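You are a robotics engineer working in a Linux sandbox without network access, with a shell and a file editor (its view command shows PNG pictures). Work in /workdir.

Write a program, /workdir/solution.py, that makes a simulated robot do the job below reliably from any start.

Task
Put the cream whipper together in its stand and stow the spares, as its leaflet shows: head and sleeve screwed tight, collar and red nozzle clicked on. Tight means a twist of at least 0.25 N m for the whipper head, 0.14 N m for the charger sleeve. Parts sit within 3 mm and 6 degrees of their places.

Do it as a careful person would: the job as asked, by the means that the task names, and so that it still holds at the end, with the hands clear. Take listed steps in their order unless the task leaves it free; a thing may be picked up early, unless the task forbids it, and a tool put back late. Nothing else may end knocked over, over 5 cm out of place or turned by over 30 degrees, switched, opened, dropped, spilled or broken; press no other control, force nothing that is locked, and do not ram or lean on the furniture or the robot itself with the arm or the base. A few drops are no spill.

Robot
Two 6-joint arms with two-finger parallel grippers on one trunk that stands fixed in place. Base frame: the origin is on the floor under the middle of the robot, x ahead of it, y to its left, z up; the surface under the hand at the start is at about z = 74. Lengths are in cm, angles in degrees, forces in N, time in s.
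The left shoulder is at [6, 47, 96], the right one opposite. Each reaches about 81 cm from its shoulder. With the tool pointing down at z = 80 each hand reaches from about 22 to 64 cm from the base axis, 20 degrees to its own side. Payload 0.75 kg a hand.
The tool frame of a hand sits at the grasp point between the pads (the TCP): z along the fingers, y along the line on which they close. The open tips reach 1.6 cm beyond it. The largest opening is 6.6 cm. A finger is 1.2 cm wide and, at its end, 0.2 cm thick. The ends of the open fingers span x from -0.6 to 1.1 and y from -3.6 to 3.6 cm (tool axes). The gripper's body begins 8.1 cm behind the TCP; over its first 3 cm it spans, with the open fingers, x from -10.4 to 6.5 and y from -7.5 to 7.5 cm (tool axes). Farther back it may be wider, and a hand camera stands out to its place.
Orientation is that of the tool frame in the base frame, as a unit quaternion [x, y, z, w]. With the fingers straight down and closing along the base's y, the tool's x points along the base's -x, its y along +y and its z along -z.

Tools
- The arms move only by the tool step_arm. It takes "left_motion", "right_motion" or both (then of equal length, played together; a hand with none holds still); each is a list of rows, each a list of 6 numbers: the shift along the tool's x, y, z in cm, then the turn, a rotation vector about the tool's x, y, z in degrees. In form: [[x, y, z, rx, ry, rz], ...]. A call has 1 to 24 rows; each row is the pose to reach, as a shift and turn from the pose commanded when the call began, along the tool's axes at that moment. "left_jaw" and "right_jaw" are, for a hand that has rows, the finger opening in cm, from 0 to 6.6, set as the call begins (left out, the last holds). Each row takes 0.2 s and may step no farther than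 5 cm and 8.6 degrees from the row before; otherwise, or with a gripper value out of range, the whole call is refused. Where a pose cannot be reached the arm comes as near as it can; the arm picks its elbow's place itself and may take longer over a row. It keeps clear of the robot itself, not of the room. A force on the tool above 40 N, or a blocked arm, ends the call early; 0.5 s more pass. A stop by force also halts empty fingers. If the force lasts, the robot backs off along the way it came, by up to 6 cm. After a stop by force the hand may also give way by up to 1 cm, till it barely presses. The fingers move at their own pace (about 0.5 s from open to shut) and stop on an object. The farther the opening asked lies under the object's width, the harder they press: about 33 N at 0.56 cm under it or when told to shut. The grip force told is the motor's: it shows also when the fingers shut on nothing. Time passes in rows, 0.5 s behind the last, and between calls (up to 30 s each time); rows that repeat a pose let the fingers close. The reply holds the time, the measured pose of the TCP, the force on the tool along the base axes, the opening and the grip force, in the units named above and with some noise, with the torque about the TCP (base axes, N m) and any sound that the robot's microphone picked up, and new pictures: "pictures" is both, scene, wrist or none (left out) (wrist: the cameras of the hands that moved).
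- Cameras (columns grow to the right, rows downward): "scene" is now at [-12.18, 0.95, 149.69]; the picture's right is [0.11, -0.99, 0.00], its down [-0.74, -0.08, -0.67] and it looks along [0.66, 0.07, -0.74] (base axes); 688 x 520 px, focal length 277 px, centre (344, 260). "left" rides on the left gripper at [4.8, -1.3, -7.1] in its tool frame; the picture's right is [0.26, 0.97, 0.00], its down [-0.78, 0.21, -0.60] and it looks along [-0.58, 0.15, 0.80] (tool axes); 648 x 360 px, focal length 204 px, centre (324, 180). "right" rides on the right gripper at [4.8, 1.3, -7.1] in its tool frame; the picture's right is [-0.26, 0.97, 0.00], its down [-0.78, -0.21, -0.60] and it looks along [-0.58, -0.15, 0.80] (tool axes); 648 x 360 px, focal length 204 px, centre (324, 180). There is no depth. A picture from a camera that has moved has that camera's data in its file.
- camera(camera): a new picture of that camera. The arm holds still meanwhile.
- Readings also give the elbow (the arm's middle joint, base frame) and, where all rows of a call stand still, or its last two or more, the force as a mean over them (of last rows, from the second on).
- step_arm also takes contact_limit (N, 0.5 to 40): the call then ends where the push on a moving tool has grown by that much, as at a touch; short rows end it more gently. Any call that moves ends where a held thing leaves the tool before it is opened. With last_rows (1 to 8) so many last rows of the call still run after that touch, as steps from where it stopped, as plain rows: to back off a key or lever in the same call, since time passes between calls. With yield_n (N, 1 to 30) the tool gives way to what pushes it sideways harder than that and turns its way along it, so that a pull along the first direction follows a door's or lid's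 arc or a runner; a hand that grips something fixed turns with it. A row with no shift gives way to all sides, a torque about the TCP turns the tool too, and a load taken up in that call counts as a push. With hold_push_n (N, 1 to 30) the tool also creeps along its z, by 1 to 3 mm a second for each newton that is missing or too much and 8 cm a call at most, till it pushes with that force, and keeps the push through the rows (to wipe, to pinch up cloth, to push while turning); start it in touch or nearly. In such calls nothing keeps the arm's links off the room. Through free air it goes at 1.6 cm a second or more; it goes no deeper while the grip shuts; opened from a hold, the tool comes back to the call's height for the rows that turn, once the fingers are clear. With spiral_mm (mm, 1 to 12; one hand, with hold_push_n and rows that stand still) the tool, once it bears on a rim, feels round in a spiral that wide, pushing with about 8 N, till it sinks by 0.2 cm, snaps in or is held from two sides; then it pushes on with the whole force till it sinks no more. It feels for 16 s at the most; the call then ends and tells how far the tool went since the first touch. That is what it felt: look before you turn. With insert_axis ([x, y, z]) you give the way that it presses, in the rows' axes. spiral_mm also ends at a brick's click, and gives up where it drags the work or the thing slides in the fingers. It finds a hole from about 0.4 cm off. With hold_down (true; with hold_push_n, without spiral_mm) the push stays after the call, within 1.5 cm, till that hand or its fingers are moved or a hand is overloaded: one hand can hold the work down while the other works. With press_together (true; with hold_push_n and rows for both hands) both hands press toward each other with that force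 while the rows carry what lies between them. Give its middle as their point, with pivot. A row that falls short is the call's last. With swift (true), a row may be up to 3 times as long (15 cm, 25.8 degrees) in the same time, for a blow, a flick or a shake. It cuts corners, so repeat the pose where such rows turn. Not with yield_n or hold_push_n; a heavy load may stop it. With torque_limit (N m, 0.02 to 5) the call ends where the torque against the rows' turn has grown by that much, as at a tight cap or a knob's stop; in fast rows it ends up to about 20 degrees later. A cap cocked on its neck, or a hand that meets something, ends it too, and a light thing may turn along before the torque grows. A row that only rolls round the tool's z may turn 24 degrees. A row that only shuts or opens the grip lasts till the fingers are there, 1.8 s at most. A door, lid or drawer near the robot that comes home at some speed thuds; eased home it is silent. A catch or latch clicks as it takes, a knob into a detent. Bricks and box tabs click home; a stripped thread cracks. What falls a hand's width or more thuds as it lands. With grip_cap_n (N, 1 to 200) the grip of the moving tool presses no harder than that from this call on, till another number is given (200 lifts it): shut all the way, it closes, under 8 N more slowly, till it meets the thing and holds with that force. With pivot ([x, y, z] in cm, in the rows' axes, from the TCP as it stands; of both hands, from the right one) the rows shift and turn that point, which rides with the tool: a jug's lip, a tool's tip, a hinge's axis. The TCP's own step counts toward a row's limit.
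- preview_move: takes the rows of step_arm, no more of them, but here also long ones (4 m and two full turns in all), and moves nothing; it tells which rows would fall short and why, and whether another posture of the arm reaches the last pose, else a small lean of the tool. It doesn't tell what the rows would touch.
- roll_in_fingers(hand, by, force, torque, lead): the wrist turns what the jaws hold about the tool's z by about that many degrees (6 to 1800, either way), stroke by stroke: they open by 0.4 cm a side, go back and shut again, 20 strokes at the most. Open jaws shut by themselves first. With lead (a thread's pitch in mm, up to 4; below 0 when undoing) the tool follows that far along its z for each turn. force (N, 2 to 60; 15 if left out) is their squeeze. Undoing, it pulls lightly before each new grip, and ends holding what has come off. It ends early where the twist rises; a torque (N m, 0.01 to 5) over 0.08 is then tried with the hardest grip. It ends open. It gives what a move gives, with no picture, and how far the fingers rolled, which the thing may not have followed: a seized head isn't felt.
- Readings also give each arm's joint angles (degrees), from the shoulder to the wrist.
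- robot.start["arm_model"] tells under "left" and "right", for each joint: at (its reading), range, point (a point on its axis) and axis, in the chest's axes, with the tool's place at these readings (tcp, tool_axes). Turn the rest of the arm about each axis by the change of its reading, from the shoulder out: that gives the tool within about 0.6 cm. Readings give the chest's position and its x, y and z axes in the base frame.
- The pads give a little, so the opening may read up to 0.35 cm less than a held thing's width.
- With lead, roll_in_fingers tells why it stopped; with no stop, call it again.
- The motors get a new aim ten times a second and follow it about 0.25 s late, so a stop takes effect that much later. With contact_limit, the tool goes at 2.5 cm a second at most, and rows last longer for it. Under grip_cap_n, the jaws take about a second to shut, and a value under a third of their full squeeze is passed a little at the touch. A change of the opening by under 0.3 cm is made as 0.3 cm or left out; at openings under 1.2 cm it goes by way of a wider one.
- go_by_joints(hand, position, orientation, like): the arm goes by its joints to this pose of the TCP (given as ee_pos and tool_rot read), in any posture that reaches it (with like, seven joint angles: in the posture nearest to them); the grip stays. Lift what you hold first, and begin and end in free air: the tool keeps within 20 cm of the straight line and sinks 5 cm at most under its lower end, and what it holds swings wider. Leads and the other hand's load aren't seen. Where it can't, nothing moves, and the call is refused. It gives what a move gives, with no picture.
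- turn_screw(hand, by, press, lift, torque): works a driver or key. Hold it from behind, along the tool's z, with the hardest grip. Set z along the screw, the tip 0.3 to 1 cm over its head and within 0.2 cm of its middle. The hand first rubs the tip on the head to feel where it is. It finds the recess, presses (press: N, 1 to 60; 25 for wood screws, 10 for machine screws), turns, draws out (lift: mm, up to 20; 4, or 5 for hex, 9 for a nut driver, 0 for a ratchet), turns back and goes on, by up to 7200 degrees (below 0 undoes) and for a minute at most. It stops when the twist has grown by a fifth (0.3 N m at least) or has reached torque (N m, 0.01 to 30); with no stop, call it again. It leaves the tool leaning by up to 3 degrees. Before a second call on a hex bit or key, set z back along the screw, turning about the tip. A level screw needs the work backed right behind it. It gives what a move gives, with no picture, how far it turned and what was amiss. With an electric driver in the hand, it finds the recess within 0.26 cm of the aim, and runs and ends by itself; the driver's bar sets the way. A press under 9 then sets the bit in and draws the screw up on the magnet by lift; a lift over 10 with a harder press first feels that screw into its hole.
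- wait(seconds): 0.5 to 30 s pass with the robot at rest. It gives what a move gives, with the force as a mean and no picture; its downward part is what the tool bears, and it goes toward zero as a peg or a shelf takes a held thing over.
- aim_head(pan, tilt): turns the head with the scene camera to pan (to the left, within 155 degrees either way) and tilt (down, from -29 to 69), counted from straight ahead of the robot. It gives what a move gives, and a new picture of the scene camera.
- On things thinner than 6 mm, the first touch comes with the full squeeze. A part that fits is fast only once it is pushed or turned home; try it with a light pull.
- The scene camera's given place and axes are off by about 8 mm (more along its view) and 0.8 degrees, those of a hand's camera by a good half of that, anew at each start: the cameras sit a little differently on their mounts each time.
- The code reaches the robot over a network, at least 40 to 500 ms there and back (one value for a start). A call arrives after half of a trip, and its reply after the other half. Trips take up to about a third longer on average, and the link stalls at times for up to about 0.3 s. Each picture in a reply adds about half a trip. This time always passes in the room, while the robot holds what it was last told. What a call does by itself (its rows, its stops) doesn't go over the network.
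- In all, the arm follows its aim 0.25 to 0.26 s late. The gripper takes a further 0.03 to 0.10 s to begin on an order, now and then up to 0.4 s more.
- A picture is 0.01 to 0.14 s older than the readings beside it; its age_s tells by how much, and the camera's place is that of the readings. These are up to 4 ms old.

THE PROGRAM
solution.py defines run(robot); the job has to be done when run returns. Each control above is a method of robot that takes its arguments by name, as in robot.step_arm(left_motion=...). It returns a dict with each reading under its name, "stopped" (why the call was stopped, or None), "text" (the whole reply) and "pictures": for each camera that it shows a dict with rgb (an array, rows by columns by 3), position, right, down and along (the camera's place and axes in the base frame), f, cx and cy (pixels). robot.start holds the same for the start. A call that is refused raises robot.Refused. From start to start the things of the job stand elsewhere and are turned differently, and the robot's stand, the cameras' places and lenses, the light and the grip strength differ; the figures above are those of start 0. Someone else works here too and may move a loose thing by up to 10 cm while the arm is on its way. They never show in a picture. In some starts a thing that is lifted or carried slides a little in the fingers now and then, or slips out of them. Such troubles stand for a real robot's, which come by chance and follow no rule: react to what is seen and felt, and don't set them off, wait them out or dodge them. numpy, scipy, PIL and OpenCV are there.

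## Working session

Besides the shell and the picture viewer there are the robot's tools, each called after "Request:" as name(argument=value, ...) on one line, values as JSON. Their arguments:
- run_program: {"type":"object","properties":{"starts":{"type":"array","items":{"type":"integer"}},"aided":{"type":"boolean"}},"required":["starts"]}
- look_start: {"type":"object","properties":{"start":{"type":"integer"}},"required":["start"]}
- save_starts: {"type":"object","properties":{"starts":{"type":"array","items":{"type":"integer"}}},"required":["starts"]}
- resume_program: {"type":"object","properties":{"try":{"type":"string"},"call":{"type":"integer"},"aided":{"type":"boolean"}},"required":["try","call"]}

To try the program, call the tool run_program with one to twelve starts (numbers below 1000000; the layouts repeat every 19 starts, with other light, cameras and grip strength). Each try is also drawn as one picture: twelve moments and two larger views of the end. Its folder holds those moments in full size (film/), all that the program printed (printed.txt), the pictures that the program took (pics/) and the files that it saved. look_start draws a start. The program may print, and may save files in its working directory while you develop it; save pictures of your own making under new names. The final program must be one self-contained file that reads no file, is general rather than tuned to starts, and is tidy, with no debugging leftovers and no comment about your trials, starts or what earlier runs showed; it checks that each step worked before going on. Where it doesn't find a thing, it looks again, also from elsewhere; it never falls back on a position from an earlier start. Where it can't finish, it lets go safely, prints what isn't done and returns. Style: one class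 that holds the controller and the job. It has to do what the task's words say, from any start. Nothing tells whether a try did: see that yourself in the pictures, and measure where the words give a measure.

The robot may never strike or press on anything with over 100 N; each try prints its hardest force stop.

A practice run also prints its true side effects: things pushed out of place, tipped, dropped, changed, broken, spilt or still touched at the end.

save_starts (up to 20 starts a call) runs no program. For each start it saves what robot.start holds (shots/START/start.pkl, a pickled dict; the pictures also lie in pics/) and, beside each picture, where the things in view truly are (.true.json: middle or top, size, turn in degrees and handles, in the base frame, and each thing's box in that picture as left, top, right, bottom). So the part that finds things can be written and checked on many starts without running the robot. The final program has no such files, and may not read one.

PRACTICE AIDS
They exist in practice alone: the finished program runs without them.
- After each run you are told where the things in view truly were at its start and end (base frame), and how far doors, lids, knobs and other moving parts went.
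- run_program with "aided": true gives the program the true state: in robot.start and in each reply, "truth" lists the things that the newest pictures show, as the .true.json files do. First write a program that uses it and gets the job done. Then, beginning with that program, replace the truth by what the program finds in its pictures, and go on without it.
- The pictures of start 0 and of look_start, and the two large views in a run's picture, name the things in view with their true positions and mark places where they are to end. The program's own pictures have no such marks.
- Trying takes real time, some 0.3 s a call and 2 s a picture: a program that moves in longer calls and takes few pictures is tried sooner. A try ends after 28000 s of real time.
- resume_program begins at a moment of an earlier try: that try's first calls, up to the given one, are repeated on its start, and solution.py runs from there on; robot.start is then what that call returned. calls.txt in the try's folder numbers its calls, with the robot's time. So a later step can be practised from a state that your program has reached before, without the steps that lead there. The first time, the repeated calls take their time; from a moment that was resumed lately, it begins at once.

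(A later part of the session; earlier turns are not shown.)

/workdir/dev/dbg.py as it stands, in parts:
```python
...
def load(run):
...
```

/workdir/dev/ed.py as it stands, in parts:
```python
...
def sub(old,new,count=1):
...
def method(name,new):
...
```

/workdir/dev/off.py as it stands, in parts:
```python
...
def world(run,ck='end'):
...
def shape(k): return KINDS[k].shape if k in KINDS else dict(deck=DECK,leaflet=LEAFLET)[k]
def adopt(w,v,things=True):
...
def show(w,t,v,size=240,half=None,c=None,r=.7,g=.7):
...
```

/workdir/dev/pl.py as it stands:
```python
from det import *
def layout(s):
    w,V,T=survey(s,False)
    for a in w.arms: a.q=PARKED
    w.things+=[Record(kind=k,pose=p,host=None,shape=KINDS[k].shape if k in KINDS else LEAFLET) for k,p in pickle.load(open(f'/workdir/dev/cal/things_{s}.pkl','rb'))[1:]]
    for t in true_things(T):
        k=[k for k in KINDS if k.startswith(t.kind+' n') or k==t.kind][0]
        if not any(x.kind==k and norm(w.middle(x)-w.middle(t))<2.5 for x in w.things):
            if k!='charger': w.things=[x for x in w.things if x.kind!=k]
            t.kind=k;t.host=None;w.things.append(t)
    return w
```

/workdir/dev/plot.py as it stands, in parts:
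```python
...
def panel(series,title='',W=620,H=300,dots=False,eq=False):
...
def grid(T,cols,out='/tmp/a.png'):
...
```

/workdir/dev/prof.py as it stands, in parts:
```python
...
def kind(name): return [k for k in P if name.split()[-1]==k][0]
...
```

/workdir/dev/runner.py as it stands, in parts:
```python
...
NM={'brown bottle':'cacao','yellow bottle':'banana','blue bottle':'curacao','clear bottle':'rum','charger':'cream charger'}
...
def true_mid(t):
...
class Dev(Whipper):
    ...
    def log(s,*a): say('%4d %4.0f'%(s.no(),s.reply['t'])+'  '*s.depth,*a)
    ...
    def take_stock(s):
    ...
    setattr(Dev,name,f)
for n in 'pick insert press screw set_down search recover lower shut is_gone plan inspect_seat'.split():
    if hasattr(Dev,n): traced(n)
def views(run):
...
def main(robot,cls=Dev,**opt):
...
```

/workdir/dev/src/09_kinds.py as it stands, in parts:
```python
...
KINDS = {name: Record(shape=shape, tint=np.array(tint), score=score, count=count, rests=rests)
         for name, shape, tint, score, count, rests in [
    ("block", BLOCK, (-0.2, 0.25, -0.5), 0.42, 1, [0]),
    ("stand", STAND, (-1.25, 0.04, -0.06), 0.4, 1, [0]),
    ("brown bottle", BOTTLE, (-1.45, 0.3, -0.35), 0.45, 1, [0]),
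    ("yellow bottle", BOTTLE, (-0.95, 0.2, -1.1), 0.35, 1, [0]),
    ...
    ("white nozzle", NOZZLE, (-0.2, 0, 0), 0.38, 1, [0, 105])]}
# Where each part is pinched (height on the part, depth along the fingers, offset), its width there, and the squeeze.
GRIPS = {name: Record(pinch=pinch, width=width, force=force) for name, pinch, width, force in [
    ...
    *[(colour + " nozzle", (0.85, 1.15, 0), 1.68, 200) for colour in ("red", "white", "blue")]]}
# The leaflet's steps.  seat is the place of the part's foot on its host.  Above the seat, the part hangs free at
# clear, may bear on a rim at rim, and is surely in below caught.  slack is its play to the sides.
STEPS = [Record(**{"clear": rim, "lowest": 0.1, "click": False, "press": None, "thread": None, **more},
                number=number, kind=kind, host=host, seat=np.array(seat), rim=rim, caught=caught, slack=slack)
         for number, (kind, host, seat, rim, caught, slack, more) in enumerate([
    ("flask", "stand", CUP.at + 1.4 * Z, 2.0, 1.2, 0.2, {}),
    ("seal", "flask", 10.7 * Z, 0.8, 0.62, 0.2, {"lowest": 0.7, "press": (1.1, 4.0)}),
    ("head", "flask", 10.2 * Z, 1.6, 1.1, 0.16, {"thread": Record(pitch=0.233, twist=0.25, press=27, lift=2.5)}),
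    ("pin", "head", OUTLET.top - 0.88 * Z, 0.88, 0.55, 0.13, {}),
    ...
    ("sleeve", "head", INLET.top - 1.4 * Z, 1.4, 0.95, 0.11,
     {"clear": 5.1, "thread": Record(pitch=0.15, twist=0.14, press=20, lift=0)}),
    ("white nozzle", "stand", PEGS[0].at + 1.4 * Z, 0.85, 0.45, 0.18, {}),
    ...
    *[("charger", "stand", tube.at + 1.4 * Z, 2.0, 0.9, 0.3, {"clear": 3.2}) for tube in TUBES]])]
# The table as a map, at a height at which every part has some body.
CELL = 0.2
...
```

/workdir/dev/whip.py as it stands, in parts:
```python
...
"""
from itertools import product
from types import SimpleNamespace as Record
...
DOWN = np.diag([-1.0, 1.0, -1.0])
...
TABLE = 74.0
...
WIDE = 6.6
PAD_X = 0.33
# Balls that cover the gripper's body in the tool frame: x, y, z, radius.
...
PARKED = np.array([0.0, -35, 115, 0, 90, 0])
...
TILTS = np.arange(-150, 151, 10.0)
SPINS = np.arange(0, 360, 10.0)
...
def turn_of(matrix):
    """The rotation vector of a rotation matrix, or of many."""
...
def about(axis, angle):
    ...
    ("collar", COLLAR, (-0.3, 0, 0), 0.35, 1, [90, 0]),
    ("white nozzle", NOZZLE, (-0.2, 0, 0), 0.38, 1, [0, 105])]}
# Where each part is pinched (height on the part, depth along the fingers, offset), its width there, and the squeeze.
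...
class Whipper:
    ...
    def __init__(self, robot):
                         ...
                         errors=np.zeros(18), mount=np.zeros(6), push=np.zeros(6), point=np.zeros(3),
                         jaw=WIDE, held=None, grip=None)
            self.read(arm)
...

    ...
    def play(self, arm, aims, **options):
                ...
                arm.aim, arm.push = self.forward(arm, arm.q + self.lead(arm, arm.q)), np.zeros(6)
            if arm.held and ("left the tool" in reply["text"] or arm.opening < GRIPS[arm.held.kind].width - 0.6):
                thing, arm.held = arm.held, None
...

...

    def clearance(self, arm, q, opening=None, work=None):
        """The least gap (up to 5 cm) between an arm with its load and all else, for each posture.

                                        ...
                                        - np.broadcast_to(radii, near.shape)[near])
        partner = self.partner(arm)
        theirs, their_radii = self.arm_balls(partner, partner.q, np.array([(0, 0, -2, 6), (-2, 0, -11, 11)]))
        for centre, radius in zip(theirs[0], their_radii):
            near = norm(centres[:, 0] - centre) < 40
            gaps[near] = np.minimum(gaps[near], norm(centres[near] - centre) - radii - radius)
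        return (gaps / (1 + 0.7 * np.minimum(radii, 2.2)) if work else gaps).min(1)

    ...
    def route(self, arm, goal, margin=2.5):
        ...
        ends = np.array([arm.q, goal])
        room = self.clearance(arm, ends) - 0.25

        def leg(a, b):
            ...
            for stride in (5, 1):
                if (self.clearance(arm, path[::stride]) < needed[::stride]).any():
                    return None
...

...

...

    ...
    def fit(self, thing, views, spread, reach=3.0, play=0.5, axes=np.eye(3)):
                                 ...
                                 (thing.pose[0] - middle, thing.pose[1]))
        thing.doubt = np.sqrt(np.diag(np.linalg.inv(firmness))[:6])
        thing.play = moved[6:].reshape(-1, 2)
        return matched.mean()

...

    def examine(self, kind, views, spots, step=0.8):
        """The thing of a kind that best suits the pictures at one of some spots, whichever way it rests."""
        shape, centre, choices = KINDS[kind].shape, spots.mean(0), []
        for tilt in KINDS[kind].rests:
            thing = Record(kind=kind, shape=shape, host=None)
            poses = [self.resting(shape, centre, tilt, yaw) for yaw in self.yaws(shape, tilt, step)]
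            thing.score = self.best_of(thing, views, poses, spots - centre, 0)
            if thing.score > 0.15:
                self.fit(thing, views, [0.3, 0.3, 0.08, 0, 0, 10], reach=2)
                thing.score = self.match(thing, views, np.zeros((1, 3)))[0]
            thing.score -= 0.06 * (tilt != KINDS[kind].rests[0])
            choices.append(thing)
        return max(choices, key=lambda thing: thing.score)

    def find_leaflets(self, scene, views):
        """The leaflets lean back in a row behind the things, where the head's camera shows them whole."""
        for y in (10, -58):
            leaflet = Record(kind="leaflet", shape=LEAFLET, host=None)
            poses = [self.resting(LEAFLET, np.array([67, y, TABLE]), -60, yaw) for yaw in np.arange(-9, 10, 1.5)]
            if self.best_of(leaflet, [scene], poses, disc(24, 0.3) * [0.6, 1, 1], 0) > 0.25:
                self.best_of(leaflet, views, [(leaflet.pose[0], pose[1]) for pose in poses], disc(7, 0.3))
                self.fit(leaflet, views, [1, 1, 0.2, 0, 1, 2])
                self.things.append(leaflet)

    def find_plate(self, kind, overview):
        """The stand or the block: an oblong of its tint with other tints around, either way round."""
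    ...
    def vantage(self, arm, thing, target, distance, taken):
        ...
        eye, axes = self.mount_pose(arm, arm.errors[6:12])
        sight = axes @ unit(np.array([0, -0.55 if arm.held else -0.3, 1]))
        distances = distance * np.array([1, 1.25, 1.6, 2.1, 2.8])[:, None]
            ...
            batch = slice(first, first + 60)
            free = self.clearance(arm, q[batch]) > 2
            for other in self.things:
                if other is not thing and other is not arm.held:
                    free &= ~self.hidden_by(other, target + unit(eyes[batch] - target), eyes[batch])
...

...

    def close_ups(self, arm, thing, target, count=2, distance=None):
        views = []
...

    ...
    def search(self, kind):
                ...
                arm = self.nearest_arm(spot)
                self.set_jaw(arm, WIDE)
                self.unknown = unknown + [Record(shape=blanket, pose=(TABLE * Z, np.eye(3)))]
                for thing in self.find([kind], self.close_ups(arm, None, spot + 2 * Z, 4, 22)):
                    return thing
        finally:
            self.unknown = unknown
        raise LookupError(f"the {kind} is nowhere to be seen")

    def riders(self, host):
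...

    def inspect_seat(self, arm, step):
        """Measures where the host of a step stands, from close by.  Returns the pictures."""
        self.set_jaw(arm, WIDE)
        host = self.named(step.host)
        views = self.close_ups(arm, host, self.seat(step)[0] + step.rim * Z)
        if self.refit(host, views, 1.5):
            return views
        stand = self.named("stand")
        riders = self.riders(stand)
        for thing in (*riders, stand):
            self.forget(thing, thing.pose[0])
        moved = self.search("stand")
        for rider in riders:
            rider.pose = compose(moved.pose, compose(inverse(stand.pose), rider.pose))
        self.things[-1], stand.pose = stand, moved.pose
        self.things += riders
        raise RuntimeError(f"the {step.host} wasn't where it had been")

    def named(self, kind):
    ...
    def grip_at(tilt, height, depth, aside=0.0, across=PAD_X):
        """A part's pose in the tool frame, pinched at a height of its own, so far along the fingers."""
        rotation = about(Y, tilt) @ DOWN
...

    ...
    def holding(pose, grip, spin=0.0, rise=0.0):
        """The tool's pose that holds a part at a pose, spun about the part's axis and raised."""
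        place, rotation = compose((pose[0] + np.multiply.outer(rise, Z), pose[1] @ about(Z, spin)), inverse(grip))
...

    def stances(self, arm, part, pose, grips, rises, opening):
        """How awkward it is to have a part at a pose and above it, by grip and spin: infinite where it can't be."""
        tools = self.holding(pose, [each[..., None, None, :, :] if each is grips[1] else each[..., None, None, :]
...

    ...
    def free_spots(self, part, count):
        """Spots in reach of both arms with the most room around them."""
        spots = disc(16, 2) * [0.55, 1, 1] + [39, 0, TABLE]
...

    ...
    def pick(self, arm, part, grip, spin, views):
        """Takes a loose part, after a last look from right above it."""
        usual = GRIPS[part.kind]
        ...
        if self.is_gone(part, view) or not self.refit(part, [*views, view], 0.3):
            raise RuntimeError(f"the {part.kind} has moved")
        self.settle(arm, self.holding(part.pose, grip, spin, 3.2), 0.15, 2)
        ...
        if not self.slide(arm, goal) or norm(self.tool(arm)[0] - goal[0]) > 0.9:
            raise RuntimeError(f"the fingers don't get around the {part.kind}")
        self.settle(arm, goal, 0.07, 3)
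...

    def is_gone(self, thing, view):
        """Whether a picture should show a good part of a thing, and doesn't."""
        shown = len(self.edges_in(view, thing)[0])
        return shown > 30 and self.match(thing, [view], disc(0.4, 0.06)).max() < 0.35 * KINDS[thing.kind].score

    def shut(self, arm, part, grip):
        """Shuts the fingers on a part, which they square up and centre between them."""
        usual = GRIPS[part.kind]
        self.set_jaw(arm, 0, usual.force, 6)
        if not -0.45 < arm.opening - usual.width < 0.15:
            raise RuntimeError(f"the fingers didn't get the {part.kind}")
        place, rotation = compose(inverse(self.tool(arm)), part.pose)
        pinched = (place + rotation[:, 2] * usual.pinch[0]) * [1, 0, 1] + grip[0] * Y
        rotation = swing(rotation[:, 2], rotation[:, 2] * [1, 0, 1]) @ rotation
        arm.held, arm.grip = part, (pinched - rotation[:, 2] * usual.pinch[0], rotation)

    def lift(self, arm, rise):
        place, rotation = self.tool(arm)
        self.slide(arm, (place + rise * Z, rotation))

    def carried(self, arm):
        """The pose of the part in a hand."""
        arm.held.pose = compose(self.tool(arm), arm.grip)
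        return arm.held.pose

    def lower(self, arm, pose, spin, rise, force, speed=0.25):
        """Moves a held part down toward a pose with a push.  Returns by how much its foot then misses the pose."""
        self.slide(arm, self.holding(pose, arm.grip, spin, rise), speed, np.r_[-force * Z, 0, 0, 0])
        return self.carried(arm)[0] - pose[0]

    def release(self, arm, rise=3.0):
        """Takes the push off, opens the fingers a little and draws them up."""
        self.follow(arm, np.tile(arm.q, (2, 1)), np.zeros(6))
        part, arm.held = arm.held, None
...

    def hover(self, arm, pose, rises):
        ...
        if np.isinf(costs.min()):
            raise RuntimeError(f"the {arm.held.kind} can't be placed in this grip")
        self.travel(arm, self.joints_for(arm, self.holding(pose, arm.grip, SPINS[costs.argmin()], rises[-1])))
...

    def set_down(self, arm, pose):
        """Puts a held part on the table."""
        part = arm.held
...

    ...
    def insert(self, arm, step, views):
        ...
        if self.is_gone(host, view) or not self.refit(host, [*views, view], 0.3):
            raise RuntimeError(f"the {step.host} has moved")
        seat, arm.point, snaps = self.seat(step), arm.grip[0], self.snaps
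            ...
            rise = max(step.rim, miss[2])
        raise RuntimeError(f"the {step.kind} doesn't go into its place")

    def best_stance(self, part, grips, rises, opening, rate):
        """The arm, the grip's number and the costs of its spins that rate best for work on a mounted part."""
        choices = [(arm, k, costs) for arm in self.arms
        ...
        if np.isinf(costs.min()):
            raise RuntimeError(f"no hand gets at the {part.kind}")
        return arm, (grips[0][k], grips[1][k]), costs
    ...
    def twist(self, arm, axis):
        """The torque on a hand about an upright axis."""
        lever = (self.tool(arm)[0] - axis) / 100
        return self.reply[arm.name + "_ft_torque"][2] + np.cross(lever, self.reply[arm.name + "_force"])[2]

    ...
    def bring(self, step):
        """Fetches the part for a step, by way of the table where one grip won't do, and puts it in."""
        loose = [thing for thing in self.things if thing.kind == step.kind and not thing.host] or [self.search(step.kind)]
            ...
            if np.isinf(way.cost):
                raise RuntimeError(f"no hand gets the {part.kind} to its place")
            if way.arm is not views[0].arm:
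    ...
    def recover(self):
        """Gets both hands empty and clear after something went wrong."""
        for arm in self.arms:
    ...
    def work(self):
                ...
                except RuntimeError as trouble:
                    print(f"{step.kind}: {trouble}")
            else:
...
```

View /tmp/a.png

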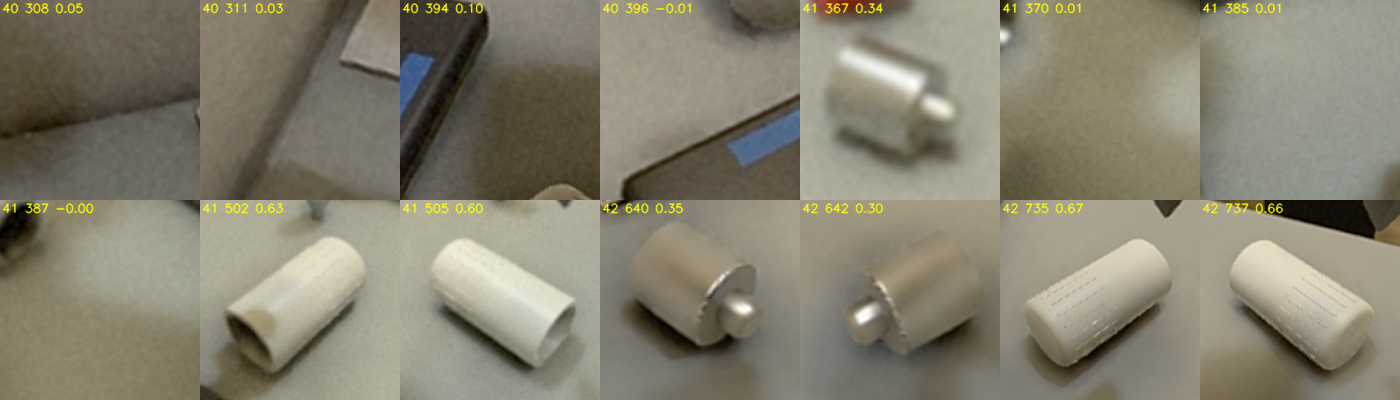

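```bash
cd /workdir && cat >> dev/off.py <<'E'
def stock(run):
    """the survey of a run, with calibrated poses"""
    w=world(run,0);K=w.things;A=views(run);V=[adopt(w,v,False) for v in A[:21]]
    for v in V[:20]: v.pose=w.camera_pose(v)
    T={(t['name'],tuple(t['centre'])):t for v in V for t in v.truth};w.things=K[:1]
    return w,V,list(T.values()),K
def true_of(T,kind,p=np.zeros(3)):
    c=[x for x in T if NM.get(kind,kind) in x['name']];return min(c,key=lambda x:norm(true_mid(x)-p)) if c else None
E
./py - <<'E'
from off import *
w,V,T,K=stock('035_start40');V.pop();w.things=[t for t in K if t.kind!='collar'];print([(t.pose[0],t.score) for t in K if t.kind=='collar'])
c=w.find(['collar'],V)[0];print([(w.middle(x).round(1).tolist(),round(x.score,2)) for x in c.choices]);o=w.overview(V)
m=true_mid(true_of(T,'collar'));print(m)
I=[show(w,c,v,130,3,m,r=0) for v in V if v.shown[int((m[1]+58)/CELL),int((m[0]-20)/CELL)]]
f=lambda a:cv2.cvtColor(np.uint8(np.clip(a,0,1)*255).T[::-1,::-1].copy(),cv2.COLOR_GRAY2BGR)
grid(I,8,'/tmp/b.png');grid([f(o.edge),f(o.table*.3+w.likeness('collar',o)*.7)],2,'/tmp/c.png');grid([cv2.imread('/tmp/b.png'),cv2.imread('/tmp/c.png')],1)
E
```

```text
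[(array([ 75.68, -48.48,  75.01]), np.float64(0.22040766625163993))]
[([75.0, -34.6, 75.0], np.float64(0.11)), ([44.8, 30.0, 75.0], np.float64(0.12)), ([74.4, -24.4, 75.0], np.float64(0.12)), ([44.3, 29.6, 75.0], np.float64(0.21)), ([74.8, -47.4, 75.0], np.float64(0.13)), ([51.4, -27.4, 75.0], np.float64(0.1)), ([72.4, 33.6, 75.0], np.float64(0.09)), ([61.0, -20.4, 75.0], np.float64(0.14)), ([42.6, -40.0, 75.0], np.float64(0.08)), ([43.8, -40.2, 75.0], np.float64(0.06)), ([47.0, 15.2, 75.0], np.float64(0.07)), ([40.0, -30.4, 75.0], np.float64(0.08)), ([48.2, -23.2, 75.0], np.float64(0.09)), ([29.6, -1.0, 75.0], np.float64(0.05)), ([37.4, -29.2, 76.1], np.float64(0.09)), ([30.2, -1.2, 75.0], np.float64(0.06)), ([55.0, -51.8, 75.0], np.float64(0.13)), ([29.0, -28.2, 76.1], np.float64(0.09)), ([75.8, -20.0, 75.0], np.float64(0.07)), ([55.2, -18.8, 75.0], np.float64(0.07)), ([51.8, 34.6, 75.0], np.float64(0.07)), ([30.0, -30.4, 75.0], np.float64(0.07)), ([51.6, -47.2, 75.0], np.float64(0.05)), ([31.0, -17.0, 75.0], np.float64(0.05)), ([61.2, -48.8, 75.0], np.float64(0.1)), ([38.0, 0.6, 75.0], np.float64(0.1))]
[ 44.10  29.40  75.00]
```

View /tmp/a.png

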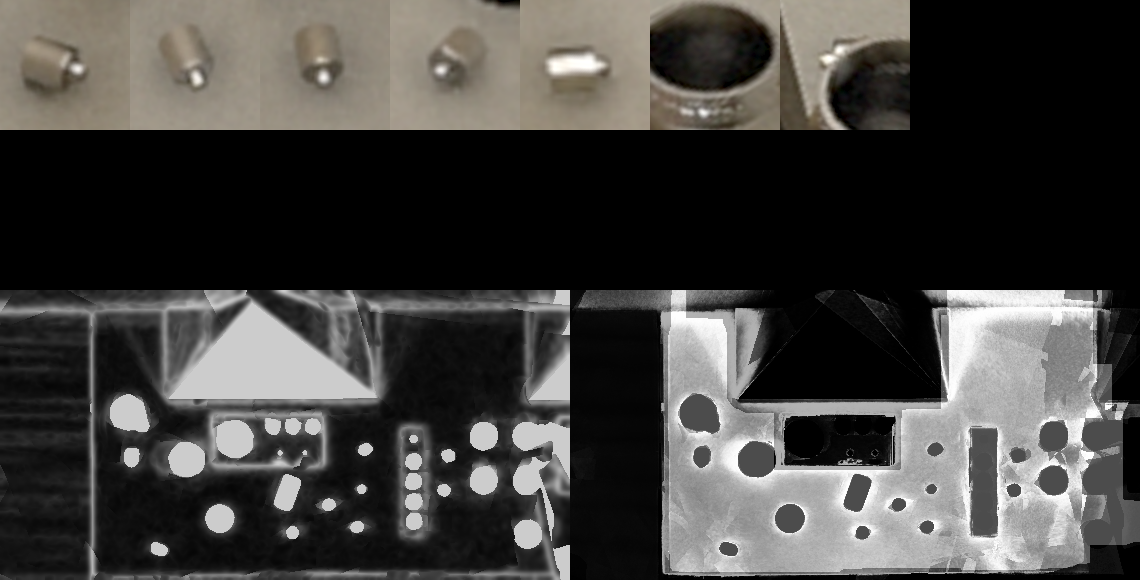

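```bash
cd /workdir && cat > /tmp/e.py <<'E'
from off import *
import pl
def corner(w,t,V):
    c=[]
    for v in V:
        m=w.middle(t);s=unit(m-v.pose[0]);P=m+disc(t.shape.bound,t.shape.bound/9)@swing(Z,s).T
        if not w.shows(v,m[None],[t])[0]: continue
        g=sample(v.grain,project(v,P))
        if g[:,2].mean()>.7: c.append((np.hypot(g[:,0],g[:,1]).sum()-norm(g[:,:2].sum(0)))/g[:,2].sum())
    return (np.min(c),np.quantile(c,.3),len(c)) if c else (0,0,0)
def ends(w,t,V):
    out=[]
    for z,sg in((0,-1),(6,1)):
        L=[]
        for v in V:
            c=compose(t.pose,(z*Z,DOWN))[0];a=angle_between(v.pose[0]-c,sg*t.pose[1][:,2]);P=c+disc(1.0,.15)@t.pose[1].T
            if a<68 and w.shows(v,P,[t]).all():
                b=np.log(sample(v.rgb,project(v,P)).mean(1));L.append((a,b.std(),norm(v.pose[0]-c)))
        out.append(' '.join('%d/%d:%.0f'%(a,d,100*s) for a,s,d in sorted(L)[:4]))
    return out
for run in sys.argv[1:]:
    if run.isdigit():
        s=int(run);K=pl.layout(s).things;w,V,T=pl.survey(s)
    else: w,V,T,K=stock(run)
    V.pop();w.things=K;txt=run[-2:]
    print(txt,'ENDS',ends(w,w.named('sleeve'),V))
    small=('collar','white nozzle','pin');w.things=[t for t in K if t.kind not in small];w.find([],V);o=w.overview(V)
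    for k in small:
        C=[w.examine(k,V,p) for p in w.hunches(k,o)];R=[]
        for c in C:
            d=[norm(w.middle(c)-w.middle(x)) for x in K if x.kind==k][0];e=min(norm(w.middle(c)-w.middle(x)) for x in K if x.kind in small)
            if d<1.3 or e>3: R.append((d<1.3,c.score,*corner(w,c,V)))
        pickle.dump((run,k,R),open('/tmp/feat.pkl','ab'))
E
rm -f /tmp/feat.pkl; (./py /tmp/e.py 19 20 21 22 23 24 25 26 27 28 29 30 31 32 33 > /tmp/o1 & ./py /tmp/e.py 34 35 36 37 $(ls runs | grep '^03[45]') > /tmp/o2; wait); cat /tmp/o1 /tmp/o2; ./py - <<'E'
from off import *
f=open('/tmp/feat.pkl','rb');D=[]
try:
    while 1: D.append(pickle.load(f))
except EOFError: pass
I=[]
for j in (2,3):
  for k in ('collar','white nozzle','pin'):
    A=np.array([r for _,kk,R in D if kk==k for r in R if not r[0]]);B=np.array([max([r for r in R if r[0]],default=(1,0,0,0,0)) for _,kk,R in D if kk==k])
    I.append(panel([(A[:,1],A[:,j]),(B[:,1],B[:,j])],k,420,300,True))
grid(I,3)
E
```

```text
19 ENDS ['', '']
20 ENDS ['45/47:11', '']
21 ENDS ['64/42:9', '50/36:47 64/58:22']
22 ENDS ['27/68:9 30/61:10 32/64:11 47/47:9', '49/35:32 60/42:18 60/36:24']
23 ENDS ['33/54:29 51/52:40', '39/46:10 50/45:9 60/37:7']
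24 ENDS ['60/39:32 65/33:37 65/32:24', '23/71:7 29/69:9 30/71:7 55/45:8']
25 ENDS ['37/62:11 45/61:9 48/50:11', '47/41:28']
26 ENDS ['52/40:28', '62/70:9']
27 ENDS ['41/45:14 52/35:12 62/36:10 65/47:10', '23/67:19 28/67:24 34/66:24 66/39:33']
28 ENDS ['', '62/47:47 64/58:45']
29 ENDS ['46/47:14', '42/57:29 52/55:41 54/46:36']
30 ENDS ['51/49:23', '']
31 ENDS ['', '38/55:46 39/64:42 55/45:57 57/87:33']
32 ENDS ['', '30/54:12 34/46:13 47/75:10 53/74:12']
33 ENDS ['', '43/50:42 55/42:33 62/43:38']
34 ENDS ['44/40:41 62/47:42', '29/59:14 29/60:14 41/48:10 53/39:12']
35 ENDS ['62/30:9 67/47:8', '56/66:29 56/54:29 67/41:18']
36 ENDS ['', '26/81:9 31/53:10 31/80:7 42/76:9']
37 ENDS ['33/79:24 43/77:26 60/38:16 62/37:29', '62/34:11']
39 ENDS ['45/45:11 59/51:9', '']
43 ENDS ['50/42:24 60/39:33 63/41:34 65/34:41', '23/70:6 29/69:7 30/71:10 37/57:9']
54 ENDS ['56/65:32 57/53:38 67/41:18', '63/30:8']
39 ENDS ['45/45:11 59/51:11', '']
40 ENDS ['50/35:81 64/58:44 65/46:31', '60/50:15']
41 ENDS ['24/76:9 27/69:10 32/61:9 32/64:11', '50/35:27 60/42:11 61/36:19 62/36:47']
42 ENDS ['33/55:30 38/63:31 53/60:36', '50/45:10 60/37:7 65/37:9']
44 ENDS ['36/64:11 37/63:12 45/61:7 48/50:8', '47/41:32 53/48:37']
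49 ENDS ['52/48:42 65/54:34', '']
```

View /tmp/a.png

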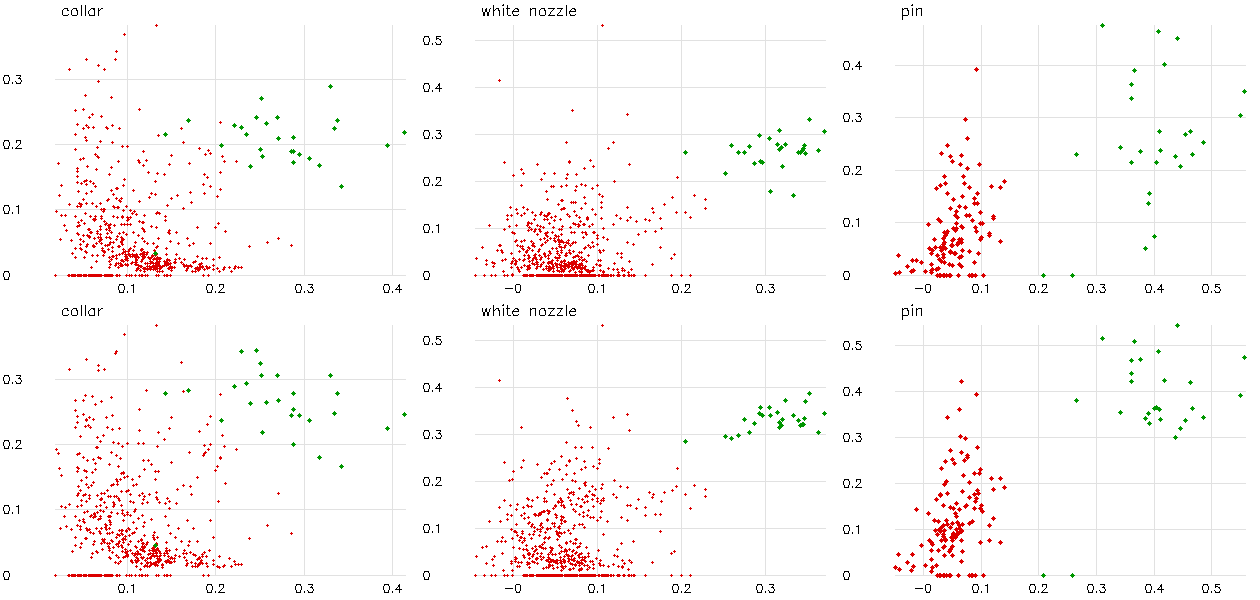

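```bash
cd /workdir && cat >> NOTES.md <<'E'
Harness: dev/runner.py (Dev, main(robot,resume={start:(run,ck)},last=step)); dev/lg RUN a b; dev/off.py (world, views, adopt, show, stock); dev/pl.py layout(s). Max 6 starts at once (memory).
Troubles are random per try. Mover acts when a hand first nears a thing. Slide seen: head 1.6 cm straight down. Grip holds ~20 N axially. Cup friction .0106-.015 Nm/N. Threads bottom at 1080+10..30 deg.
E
./py - <<'E'
import pickle
m=pickle.load(open('/workdir/shots/0/start.pkl','rb'))['arm_model']['left'];print([j['range'] for j in (m['joints'] if 'joints' in m else m)])
E
cat > dev/src/50_hands.py <<'E'

    # ------------------------------------------------------------ choosing grips
    @staticmethod
    def grip_at(tilt, height, depth, aside=0.0):
        """A part's pose in the tool frame, pinched at a height of its own, so far along the fingers."""
        rotation = about(Y, tilt) @ DOWN
        return np.array([PAD[0], aside, depth]) - height * rotation[..., 2], rotation

    def grips_for(self, part):
        """All grips on a part, and how much each counts against a plan."""
        pinches = GRIPS[part.kind].pinches
        grips = [np.concatenate(each) for each in zip(*(self.grip_at(TILTS, *pinch) for pinch in pinches))]
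        return grips, np.concatenate([np.abs(TILTS - 15) / 160 + 0.8 * (k > 0) for k in range(len(pinches))])

    @staticmethod
    def holding(pose, grip, spin=0.0, rise=0.0):
        """The tool's pose that holds a part at a pose, spun about the part's axis and raised."""
        place, rotation = compose((pose[0] + np.multiply.outer(rise, Z), pose[1] @ about(Z, spin)), inverse(grip))
        return place, np.broadcast_to(rotation, place.shape + (3,)).copy()

    def stances(self, arm, part, pose, grips, rises, opening=None):
        """How awkward it is to have a part at a pose and above it, by grip and spin: infinite where it can't be."""
        tools = self.holding(pose, (grips[0][..., None, None, :], grips[1][..., None, None, :, :]),
                             SPINS[:, None], np.array(rises, float))
        q, (_, roll, dip) = self.joints_for(arm, tools), np.moveaxis(tools[1][..., 0, 2, :], -1, 0)
        leeway = np.where(np.ptp(q, axis=-2).max(-1) < 50, self.leeway(q).min(-1), -1)
        gap = np.where((leeway > 0) & (np.abs(roll) < 0.6) & (dip < 0.1), 9.0, 0)
        for k in range(len(rises)):
            fits = gap > 0.12
            if fits.any():
                gap[fits] = np.minimum(gap[fits], self.clearance(arm, q[fits][:, k], opening or GRIPS[part.kind].open, part))
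        return (np.where(gap > 0.12, 0.6 / np.maximum(gap, 0.12), np.inf) + 6 / (4 + np.maximum(leeway, 0))
                + 2 * np.abs(roll) + np.maximum(62 - q[..., 0, 2], 0) / 15)

    def options(self, part, pose, rises=(0, 1.5, 3), wanted=True):
        """The stances of both arms in all grips on a part, or in the wanted ones."""
        grips, tolls = self.grips_for(part)
        costs = np.full((2, len(tolls), len(SPINS)), np.inf)
        for arm, cost, chosen in zip(self.arms, costs, np.broadcast_to(wanted, costs.shape[:2])):
            cost[chosen] = self.stances(arm, part, pose, (grips[0][chosen], grips[1][chosen]), rises)
        return costs + tolls[:, None]

    def free_spots(self, part, count):
        """Spots in reach of both arms with the most room around them."""
        spots = disc(20, 2) * [0.5, 1, 1] + [39, 0, TABLE]
        room = np.min([self.distance_to(thing, spots + 0.9 * Z) - thing.shape.height / 4
                       for thing in self.things if thing is not part], 0)
        room, chosen = np.minimum(room, 6) - 0.15 * norm(spots - [33, 0, TABLE]), []
        for _ in range(count):
            chosen.append(spots[room.argmax()])
            room[norm(spots - chosen[-1]) < 7] = -99
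        return chosen

    def stopovers(self, part):
        """Poses in which a part could be set down on the way, and whether it would stand shakily."""
        for spot, tilt in product(self.free_spots(part, 3), KINDS[part.kind].rests):
            lying = tilt % 180 > 0
            for yaw in range(0, 360, 30) if lying else [0]:
                pose = self.resting(part.shape, spot, tilt, yaw)
                corners = pose[0] + part.shape.corners @ pose[1].T
                if all(self.distance_to(thing, corners).min() > 1 for thing in self.things if thing is not part):
                    yield pose, not tilt and part.shape.height > 5 * part.shape.pieces[0].r[1]

    def plan(self, part, step):
        """The easiest way to get a part to a step's seat, or without a step just out of the way."""
        spins = self.options(part, part.pose)
        taking = spins.min(2)
        giving = self.options(part, self.seat(step), step.rises).min(2) if step else np.full(taking.shape, np.inf)
        ways = [(taking + giving, None)]
        if ways[0][0].min() > 6 and np.isfinite(taking).any():
            for pose, shaky in self.stopovers(part):
                stop = self.options(part, pose, wanted=np.isfinite(np.minimum(taking, giving))).min(2) + shaky
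                ways.append((taking + stop + min((stop + giving).min(), 20) + 0.5, pose))
        costs, stopover = min(ways, key=lambda way: way[0].min())
        side, k = np.unravel_index(costs.argmin(), costs.shape)
        return Record(part=part, cost=costs.min(), arm=self.arms[side], stopover=stopover,
                      grip=[each[k] for each in self.grips_for(part)[0]], spin=SPINS[spins[side, k].argmin()])

    def hindrance(self, part):
        """The loose part that stands in the way of taking another."""
        things, costs = self.things, []
        for other in things:
            if other.kind in GRIPS and other is not part and not other.host and norm(other.pose[0] - part.pose[0]) < 12:
                self.things = [thing for thing in things if thing is not other]
                costs.append((min(self.options(part, part.pose).min(), 20 + norm(other.pose[0] - part.pose[0])), other))
        self.things = things
        if not costs:
            raise RuntimeError(f"no hand gets at the {part.kind}")
        return min(costs, key=lambda each: each[0])[1]

    # ------------------------------------------------------------ taking and leaving
    def pick(self, way):
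        """Takes a loose part, after a last look from right above it."""
        arm, part, grip, spin = way.arm, way.part, way.grip, way.spin
        arm.point = PAD
        self.set_jaw(arm, GRIPS[part.kind].open)
        self.travel(arm, self.joints_for(arm, self.holding(part.pose, grip, spin, 3.5)))
        view = self.glance(arm)
        if self.is_gone(part, view) or not self.refit(part, [*way.views, view], 0.3):
            raise RuntimeError(f"the {part.kind} has moved")
        self.settle(arm, self.holding(part.pose, grip, spin, 3.2), 0.15, 2)
        goal = self.holding(part.pose, grip, spin)
        if not self.slide(arm, goal) or norm(self.tool(arm)[0] - goal[0]) > 0.9:
            raise RuntimeError(f"the fingers don't get around the {part.kind}")
        self.settle(arm, goal, 0.07, 3)
        self.shut(arm, part, grip, GRIPS[part.kind].width)
        self.lift(arm, 3.5)

    def shut(self, arm, part, grip, width):
        """Shuts the fingers on a part, which they square up and centre between them."""
        self.set_jaw(arm, 0, GRIPS[part.kind].force, 6)
        if not -0.45 < arm.opening - width < 0.2:
            raise RuntimeError(f"the fingers didn't get the {part.kind}")
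        place, rotation = compose(inverse(self.tool(arm)), part.pose)
        height = (PAD - place) @ rotation[:, 2]
        pinched = (place + rotation[:, 2] * height) * [1, 0, 1] + grip[0] * Y
        rotation = swing(rotation[:, 2], rotation[:, 2] * [1, 0, 1]) @ rotation
        arm.held, arm.grip, arm.width = part, (pinched - rotation[:, 2] * height, rotation), width

    def lift(self, arm, rise):
        place, rotation = self.tool(arm)
        self.slide(arm, (place + rise * Z, rotation))

    def carried(self, arm):
        """The pose of the part in a hand."""
        arm.held.pose = compose(self.tool(arm), arm.grip)
        return arm.held.pose

    def has_slid(self, arm, view):
        """Whether a picture shows that a held part has slid between the pads.  If so, its new place is noted."""
        part, tool, ticks = arm.held, self.tool(arm), tool_plane(disc(2.4, 0.08))
        kept = self.best_of(part, [view], [self.carried(arm)], ticks[norm(ticks) < 0.3] @ tool[1].T)
        poses = [compose(tool, compose((PAD, about(Y, tilt)), (arm.grip[0] - PAD, arm.grip[1])))
                 for tilt in range(-48, 49, 6)]
        shifted = self.best_of(part, [view], [self.carried(arm)], ticks @ tool[1].T), part.pose
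        swung = self.best_of(part, [view], poses, ticks @ tool[1].T) - 0.08, part.pose
        score, pose = max(shifted, swung, key=lambda each: each[0])
        slid = score > 1.1 * kept + 0.06
        if slid:
            arm.grip = compose(inverse(tool), pose)
        self.carried(arm)
        return slid

    def lower(self, arm, pose, spin, rise, force, speed=0.25):
        """Moves a held part down toward a pose with a push.  Returns by how much its foot then misses the pose."""
        self.slide(arm, self.holding(pose, arm.grip, spin, rise), speed, np.r_[-force * Z, 0, 0, 0])
        return self.carried(arm)[0] - pose[0]

    def relax(self, arm):
        self.follow(arm, np.tile(arm.q, (2, 1)), np.zeros(6))

    def release(self, arm, rise=3.0):
        """Takes the push off, opens the fingers a little and draws them up."""
        self.relax(arm)
        arm.held = None
        self.set_jaw(arm, max(arm.width, arm.opening) + ROOM, rows=3)
        if rise:
            self.lift(arm, rise)

    def hover(self, arm, pose, rises):
        """Carries a held part to above a pose.  Returns the spin that suits the arm, and a picture from there."""
        for _ in range(3):
            costs = self.stances(arm, arm.held, pose, arm.grip, rises)
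            if np.isinf(costs.min()):
                costs = self.stances(arm, arm.held, pose, arm.grip, np.maximum(rises, 0.8), arm.opening + 0.4)
            if np.isinf(costs.min()):
                raise RuntimeError(f"the {arm.held.kind} can't be placed in this grip")
            spin = SPINS[costs.argmin()]
            self.travel(arm, self.joints_for(arm, self.holding(pose, arm.grip, spin, rises[-1])))
            view = self.glance(arm)
            if not self.has_slid(arm, view):
                break
        arm.point = arm.grip[0]
        return spin, view

    def set_down(self, arm, pose):
        """Puts a held part on the table."""
        part = arm.held
        spin = self.hover(arm, pose, (0, 1.5, 3))[0]
        self.settle(arm, self.holding(pose, arm.grip, spin, 1), 0.15, 2)
        miss = self.lower(arm, pose, spin, -0.05, 1.5)
        part.pose = pose[0] + miss * [1, 1, 0], part.pose[1] if part.shape.knobs else pose[1]
        self.release(arm)

    # ------------------------------------------------------------ joining
    def sink(self, arm, step, aim, spin, rise):
        """Lowers a held part bit by bit until it bears on something or is in.  Returns by how much it misses its aim."""
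        snaps, lowest = self.snaps, step.caught - 0.4
        for level in np.linspace(rise, lowest, 2 + int((rise - lowest) / 1.3))[1:]:
            miss = self.lower(arm, aim, spin, level, 3)
            if miss[2] > level + 0.6:
                break
        if step.click and miss[2] < (step.caught if step.clear > step.rim else step.rim + 0.3):
            for force in range(8, 30, 4):
                if self.snaps == snaps:
                    miss = self.lower(arm, aim, spin, max(miss[2] - 0.3, 0), force, 0.15)
        return miss

    def insert(self, arm, step, views):
        """Brings a held part into its seat, and tells whether it clicked.

        Where it bears on the rim, it is tried again at the likeliest place beside that."""
        host, snaps = self.named(step.host), self.snaps
        spin, view = self.hover(arm, self.seat(step), step.rises)
        if self.is_gone(host, view) or not self.refit(host, [*views, view], 0.3):
            raise RuntimeError(f"the {step.host} has moved")
        seat, rise, shifts = self.seat(step), step.clear, disc(0.6, 0.04)
        belief = prior = (1 + (norm(shifts) / 0.15) ** 2) ** -2.0
        reach = np.exp(-0.5 * (norm(shifts[:, None] - shifts) / 0.1) ** 2)
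        for tried in range(16):
            aim = seat[0] + shifts[(reach @ belief).argmax()], seat[1]
            self.settle(arm, self.holding(aim, arm.grip, spin, rise + 0.35), 0.4 * step.slack, 4)
            if tried % 3 == 2 and self.has_slid(arm, self.glance(arm)):
                belief, rise = prior, max(step.rim, self.carried(arm)[0][2] - seat[0][2])
                continue
            miss = self.sink(arm, step, aim, spin, rise)
            if miss[2] < step.caught or self.snaps > snaps:
                if not step.click:
                    self.lower(arm, (aim[0] + miss * [1, 1, 0], aim[1]), spin, max(miss[2] - 0.8, 0), 4)
                return self.snaps > snaps
            belief = belief * np.where(norm((seat[0] + shifts - aim[0] - miss)[:, :2]) < step.slack, 0.15, 1)
            rise = max(step.rim, miss[2])
        raise RuntimeError(f"the {step.kind} doesn't go into its place")

    def best_stance(self, part, grips, rises, opening, rate):
        """The arm, the grip's number and the costs of its spins that rate best for work on a mounted part."""
        choices = [(arm, k, costs) for arm in self.arms
                   for k, costs in enumerate(self.stances(arm, part, (part.pose[0], np.eye(3)), grips, rises, opening))]
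        arm, k, costs = min(choices, key=lambda choice: rate(*choice[1:]))
        if np.isinf(costs.min()):
            raise RuntimeError(f"no hand gets at the {part.kind}")
        return arm, k, costs

    def press(self, part, step):
        """Presses a part with the lower corners of both fingertips, across earlier presses.  Tells whether it is home."""
        height, opening = step.press
        tilts, pose, snaps = np.arange(-50, 51, 10.0), (part.pose[0], np.eye(3)), self.snaps
        grips = self.grip_at(tilts, height, 1.55)
        grips = grips[0] + np.outer(0.45 * np.sign(tilts), X), grips[1]
        again = 3 * sum(np.cos(np.radians(SPINS - spin)) ** 2 for spin in part.presses)
        arm, k, costs = self.best_stance(part, grips, (0.4, 2), opening,
                                         lambda k, costs: (costs + again).min() + abs(tilts[k]) / 40)
        grip, spin = (grips[0][k], grips[1][k]), SPINS[(costs + again).argmin()]
        part.presses.append(spin)
        arm.point = grip[0] + height * grip[1][:, 2]
        self.travel(arm, self.joints_for(arm, self.holding(pose, grip, spin, 2.5)))
        self.set_jaw(arm, opening, rows=4)
        self.settle(arm, self.holding(pose, grip, spin, 1.1), 0.08)
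        for force in (2, 8, 14, 20, 27):
            if self.snaps == snaps:
                self.slide(arm, self.holding(pose, grip, spin), 0.15, np.r_[-force * Z, 0, 0, 0])
        sunk = compose(self.tool(arm), grip)[0][2] - pose[0][2] < 0.35
        self.relax(arm)
        self.lift(arm, 2.5)
        return self.snaps > snaps if step.click else sunk and len(part.presses) > 1

    @staticmethod
    def stroke_of(costs):
        """The longest run of fairly easy spins, clockwise."""
        easy = np.tile(costs < costs.min() + 2, 2)
        lengths = [np.append(easy[first:first + 17], False).argmin() for first in range(len(costs))]
        return 10.0 * (np.argmax(lengths) + np.arange(max(lengths)))[::-1]

    def turning(self, arm, part, step, grip, width, spins, press):
        """Takes a new hold of a threaded part, pushes it down and turns it.  Yields the twist at each further spin."""
        seat, thread = self.seat(step), step.thread
        pose = seat[0] + Z * thread.pitch * max(TURNS - part.turned / 360, 0), seat[1]
        part.pose = pose[0], about(Z, heading(part.pose[1][:, 0]))
        now = compose(self.tool(arm), grip)
        back = np.linspace(spins[0] + 90 - (spins[0] + 90 - heading(now[1][:, 0])) % 360, spins[0], 20)
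        rises = np.r_[now[0][2] - pose[0][2], np.full(20, thread.lift)]
        self.follow(arm, self.pace(arm, self.joints_for(arm, self.holding(pose, grip, np.r_[back[0], back], rises)), 2))
        self.settle(arm, self.holding(pose, grip, spins[0]), 0.15, 2)
        self.shut(arm, part, grip, width)
        for start, end in zip(spins, spins[1:]):
            level = np.r_[pose[0][:2], max(self.carried(arm)[0][2], pose[0][2] - 0.5)], pose[1]
            path, push = self.joints_for(arm, self.holding(level, grip, np.linspace(start, end, 9))), np.r_[-press * Z, 0, 0, 0]
            if not self.follow(arm, np.vstack([path[[0] * 4 * any(push != arm.push)], self.pace(arm, path, 2)]), push):
                press -= 3
            part.turned += start - end
            self.carried(arm)
            yield end, self.twist(arm, pose[0])

    def twist(self, arm, axis):
        """The torque on a hand about an upright axis."""
        lever = (self.tool(arm)[0] - axis) / 100
        return self.reply[arm.name + "_ft_torque"][2] + np.cross(lever, self.reply[arm.name + "_force"])[2]

    def run_down(self, arm, part, step, grip, stroke, angle):
        """Turns a threaded part by an angle, in strokes that begin where the fingers miss its lever."""
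        usual, goal = GRIPS[part.kind], part.turned + angle
        fingers = self.hand_balls(usual.open)[:, :3]
        while part.turned < goal - 1:
            places, rotations = self.holding((part.pose[0], np.eye(3)), grip, stroke[:-1])
            gaps = self.distance_to(part, places[:, None] + fingers @ np.swapaxes(rotations, 1, 2), True).min(1)
            first = stroke[np.minimum(gaps, 0.45).argmax()]
            length = min(first - stroke[-1], goal - part.turned)
            spins = np.linspace(first, first - length, 2 + int(length / 45))
            twists = list(self.turning(arm, part, step, grip, usual.width, spins, 15))
            if part.turned < 360 * TURNS:
                part.running += twists
            self.release(arm, 0)

    def tighten(self, arm, part, step, grip, width, spins):
        """Turns a threaded part on in small steps.  Tells whether the twist rose enough above that of running freely."""
        wanted, gains, tight = step.thread.twist, [0.0], False
        for spin, twist in self.turning(arm, part, step, grip, width, spins, step.thread.press):
            nearest = sorted(part.running, key=lambda each: abs(each[0] - spin))[:9]
            gains.append(twist - np.median([running for _, running in nearest]))
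            tight = gains[-1] > wanted + 0.07 and gains[-2] > wanted or np.median(gains[-9:]) > wanted and len(gains) > 9
            if tight:
                break
        self.release(arm, 0)
        return tight

    def screw(self, part, step):
        """Runs a part down its thread and tightens it.  The push on it keeps the flask from turning in its cup.

        The head needs more push than a pinch can give.  So at last the fingers take it across its inlet and outlet
        and stand on its top.  It ends with the outlet toward the robot."""
        usual, thread, tilts = GRIPS[part.kind], step.thread, np.arange(-60, 61, 10.0)
        self.forget(part, part.pose[0])
        try:
            arm, k, costs = self.best_stance(part, self.grip_at(tilts, *usual.pinches[0]), (0.3, thread.lift + 0.5), None,
                                             lambda k, costs: costs.min() + abs(tilts[k]) / 40
                                             + 20 / (len(self.stroke_of(costs)) + 0.1))
        finally:
            self.things.append(part)
        grip, stroke = self.grip_at(tilts[k], *usual.pinches[0]), self.stroke_of(costs)
        self.set_jaw(arm, usual.open)
        self.travel(arm, self.joints_for(arm, self.holding((part.pose[0], np.eye(3)), grip, stroke[0], 3.5)))
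        for _ in range(8):
            angle, first, hold = max(360 * TURNS - 40 - part.turned, 0), stroke[0], (grip, usual.width)
            if thread.across:
                yaw, first = min(((spin + side, spin) for spin in stroke[:max(len(stroke) - 6, 1)] for side in (90, -90)),
                                 key=lambda each: abs((each[0] + 150) % 360 - 180))
                angle += 70 + (heading(part.pose[1][:, 0]) - angle - 70 - yaw) % 360
                hold = self.grip_at(tilts[k], thread.across[0] + abs(tilts[k]) / 120, 1.35), thread.across[1]
            self.run_down(arm, part, step, grip, stroke, angle)
            if self.tighten(arm, part, step, *hold, np.arange(first, stroke[-1] - 1, -5)):
                part.pose = self.seat(step)[0], about(Z, heading(part.pose[1][:, 0]))
                self.lift(arm, 3.5)
                return True
            self.set_jaw(arm, usual.open)
        return False

    # ------------------------------------------------------------ the job
    def size_up(self, part, step):
        """Plans for a part from pictures that are taken close to it by the hand that is to fetch it."""
        views = self.inspect(self.nearest_arm(part.pose[0]), part)
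        way = self.plan(part, step)
        if np.isfinite(way.cost) and way.arm is not views[0].arm:
            views = self.close_ups(way.arm, part, self.middle(part))
            if not self.refit(part, views, 0.8):
                raise RuntimeError(f"the {part.kind} has moved")
        way.views = views
        return way

    def bring(self, step):
        """Fetches the part for a step, by way of the table where one grip won't do, and puts it in."""
        loose = [thing for thing in self.things if thing.kind == step.kind and not thing.host] or [self.search(step.kind)]
        part = loose[0] if len(loose) == 1 else min(loose, key=lambda thing: self.plan(thing, step).cost)
        for _ in range(6):
            way = self.size_up(part, step)
            if np.isinf(way.cost):
                way = self.size_up(self.hindrance(part), None)
            if np.isinf(way.cost):
                break
            if way.stopover:
                self.pick(way)
                self.set_down(way.arm, way.stopover)
                continue
            views = self.inspect_seat(way.arm, step)
            self.pick(way)
            part.fast = self.insert(way.arm, step, views) or not (step.press or step.thread)
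            part.host, part.pose = self.named(step.host), (self.seat(step)[0], about(Z, heading(part.pose[1][:, 0])))
            part.turned, part.running, part.presses = 0.0, [], []
            self.mounted[step.number] = part
            return self.release(way.arm)
        raise RuntimeError(f"no hand gets the {part.kind} to its place")

    def is_home(self, part, step):
        """Whether pictures from close by show a part in its seat."""
        arm = max(self.arms, key=lambda each: np.abs(each.q - PARKED).max())
        views = self.close_ups(arm, part, part.pose[0] + 0.75 * part.shape.height * Z)
        score = self.match(part, views, np.vstack([disc(0.7, 0.07) + rise * Z for rise in np.arange(-0.3, 0.7, 0.1)])).max()
        return score > 0.45 * KINDS[part.kind].score

    def do(self, step):
        if step.number not in self.mounted:
            self.bring(step)
        part = self.mounted[step.number]
        if not self.is_home(part, step):
            self.retrieve(part, step)
        for _ in range(4):
            part.fast = part.fast or (self.screw if step.thread else self.press)(part, step)
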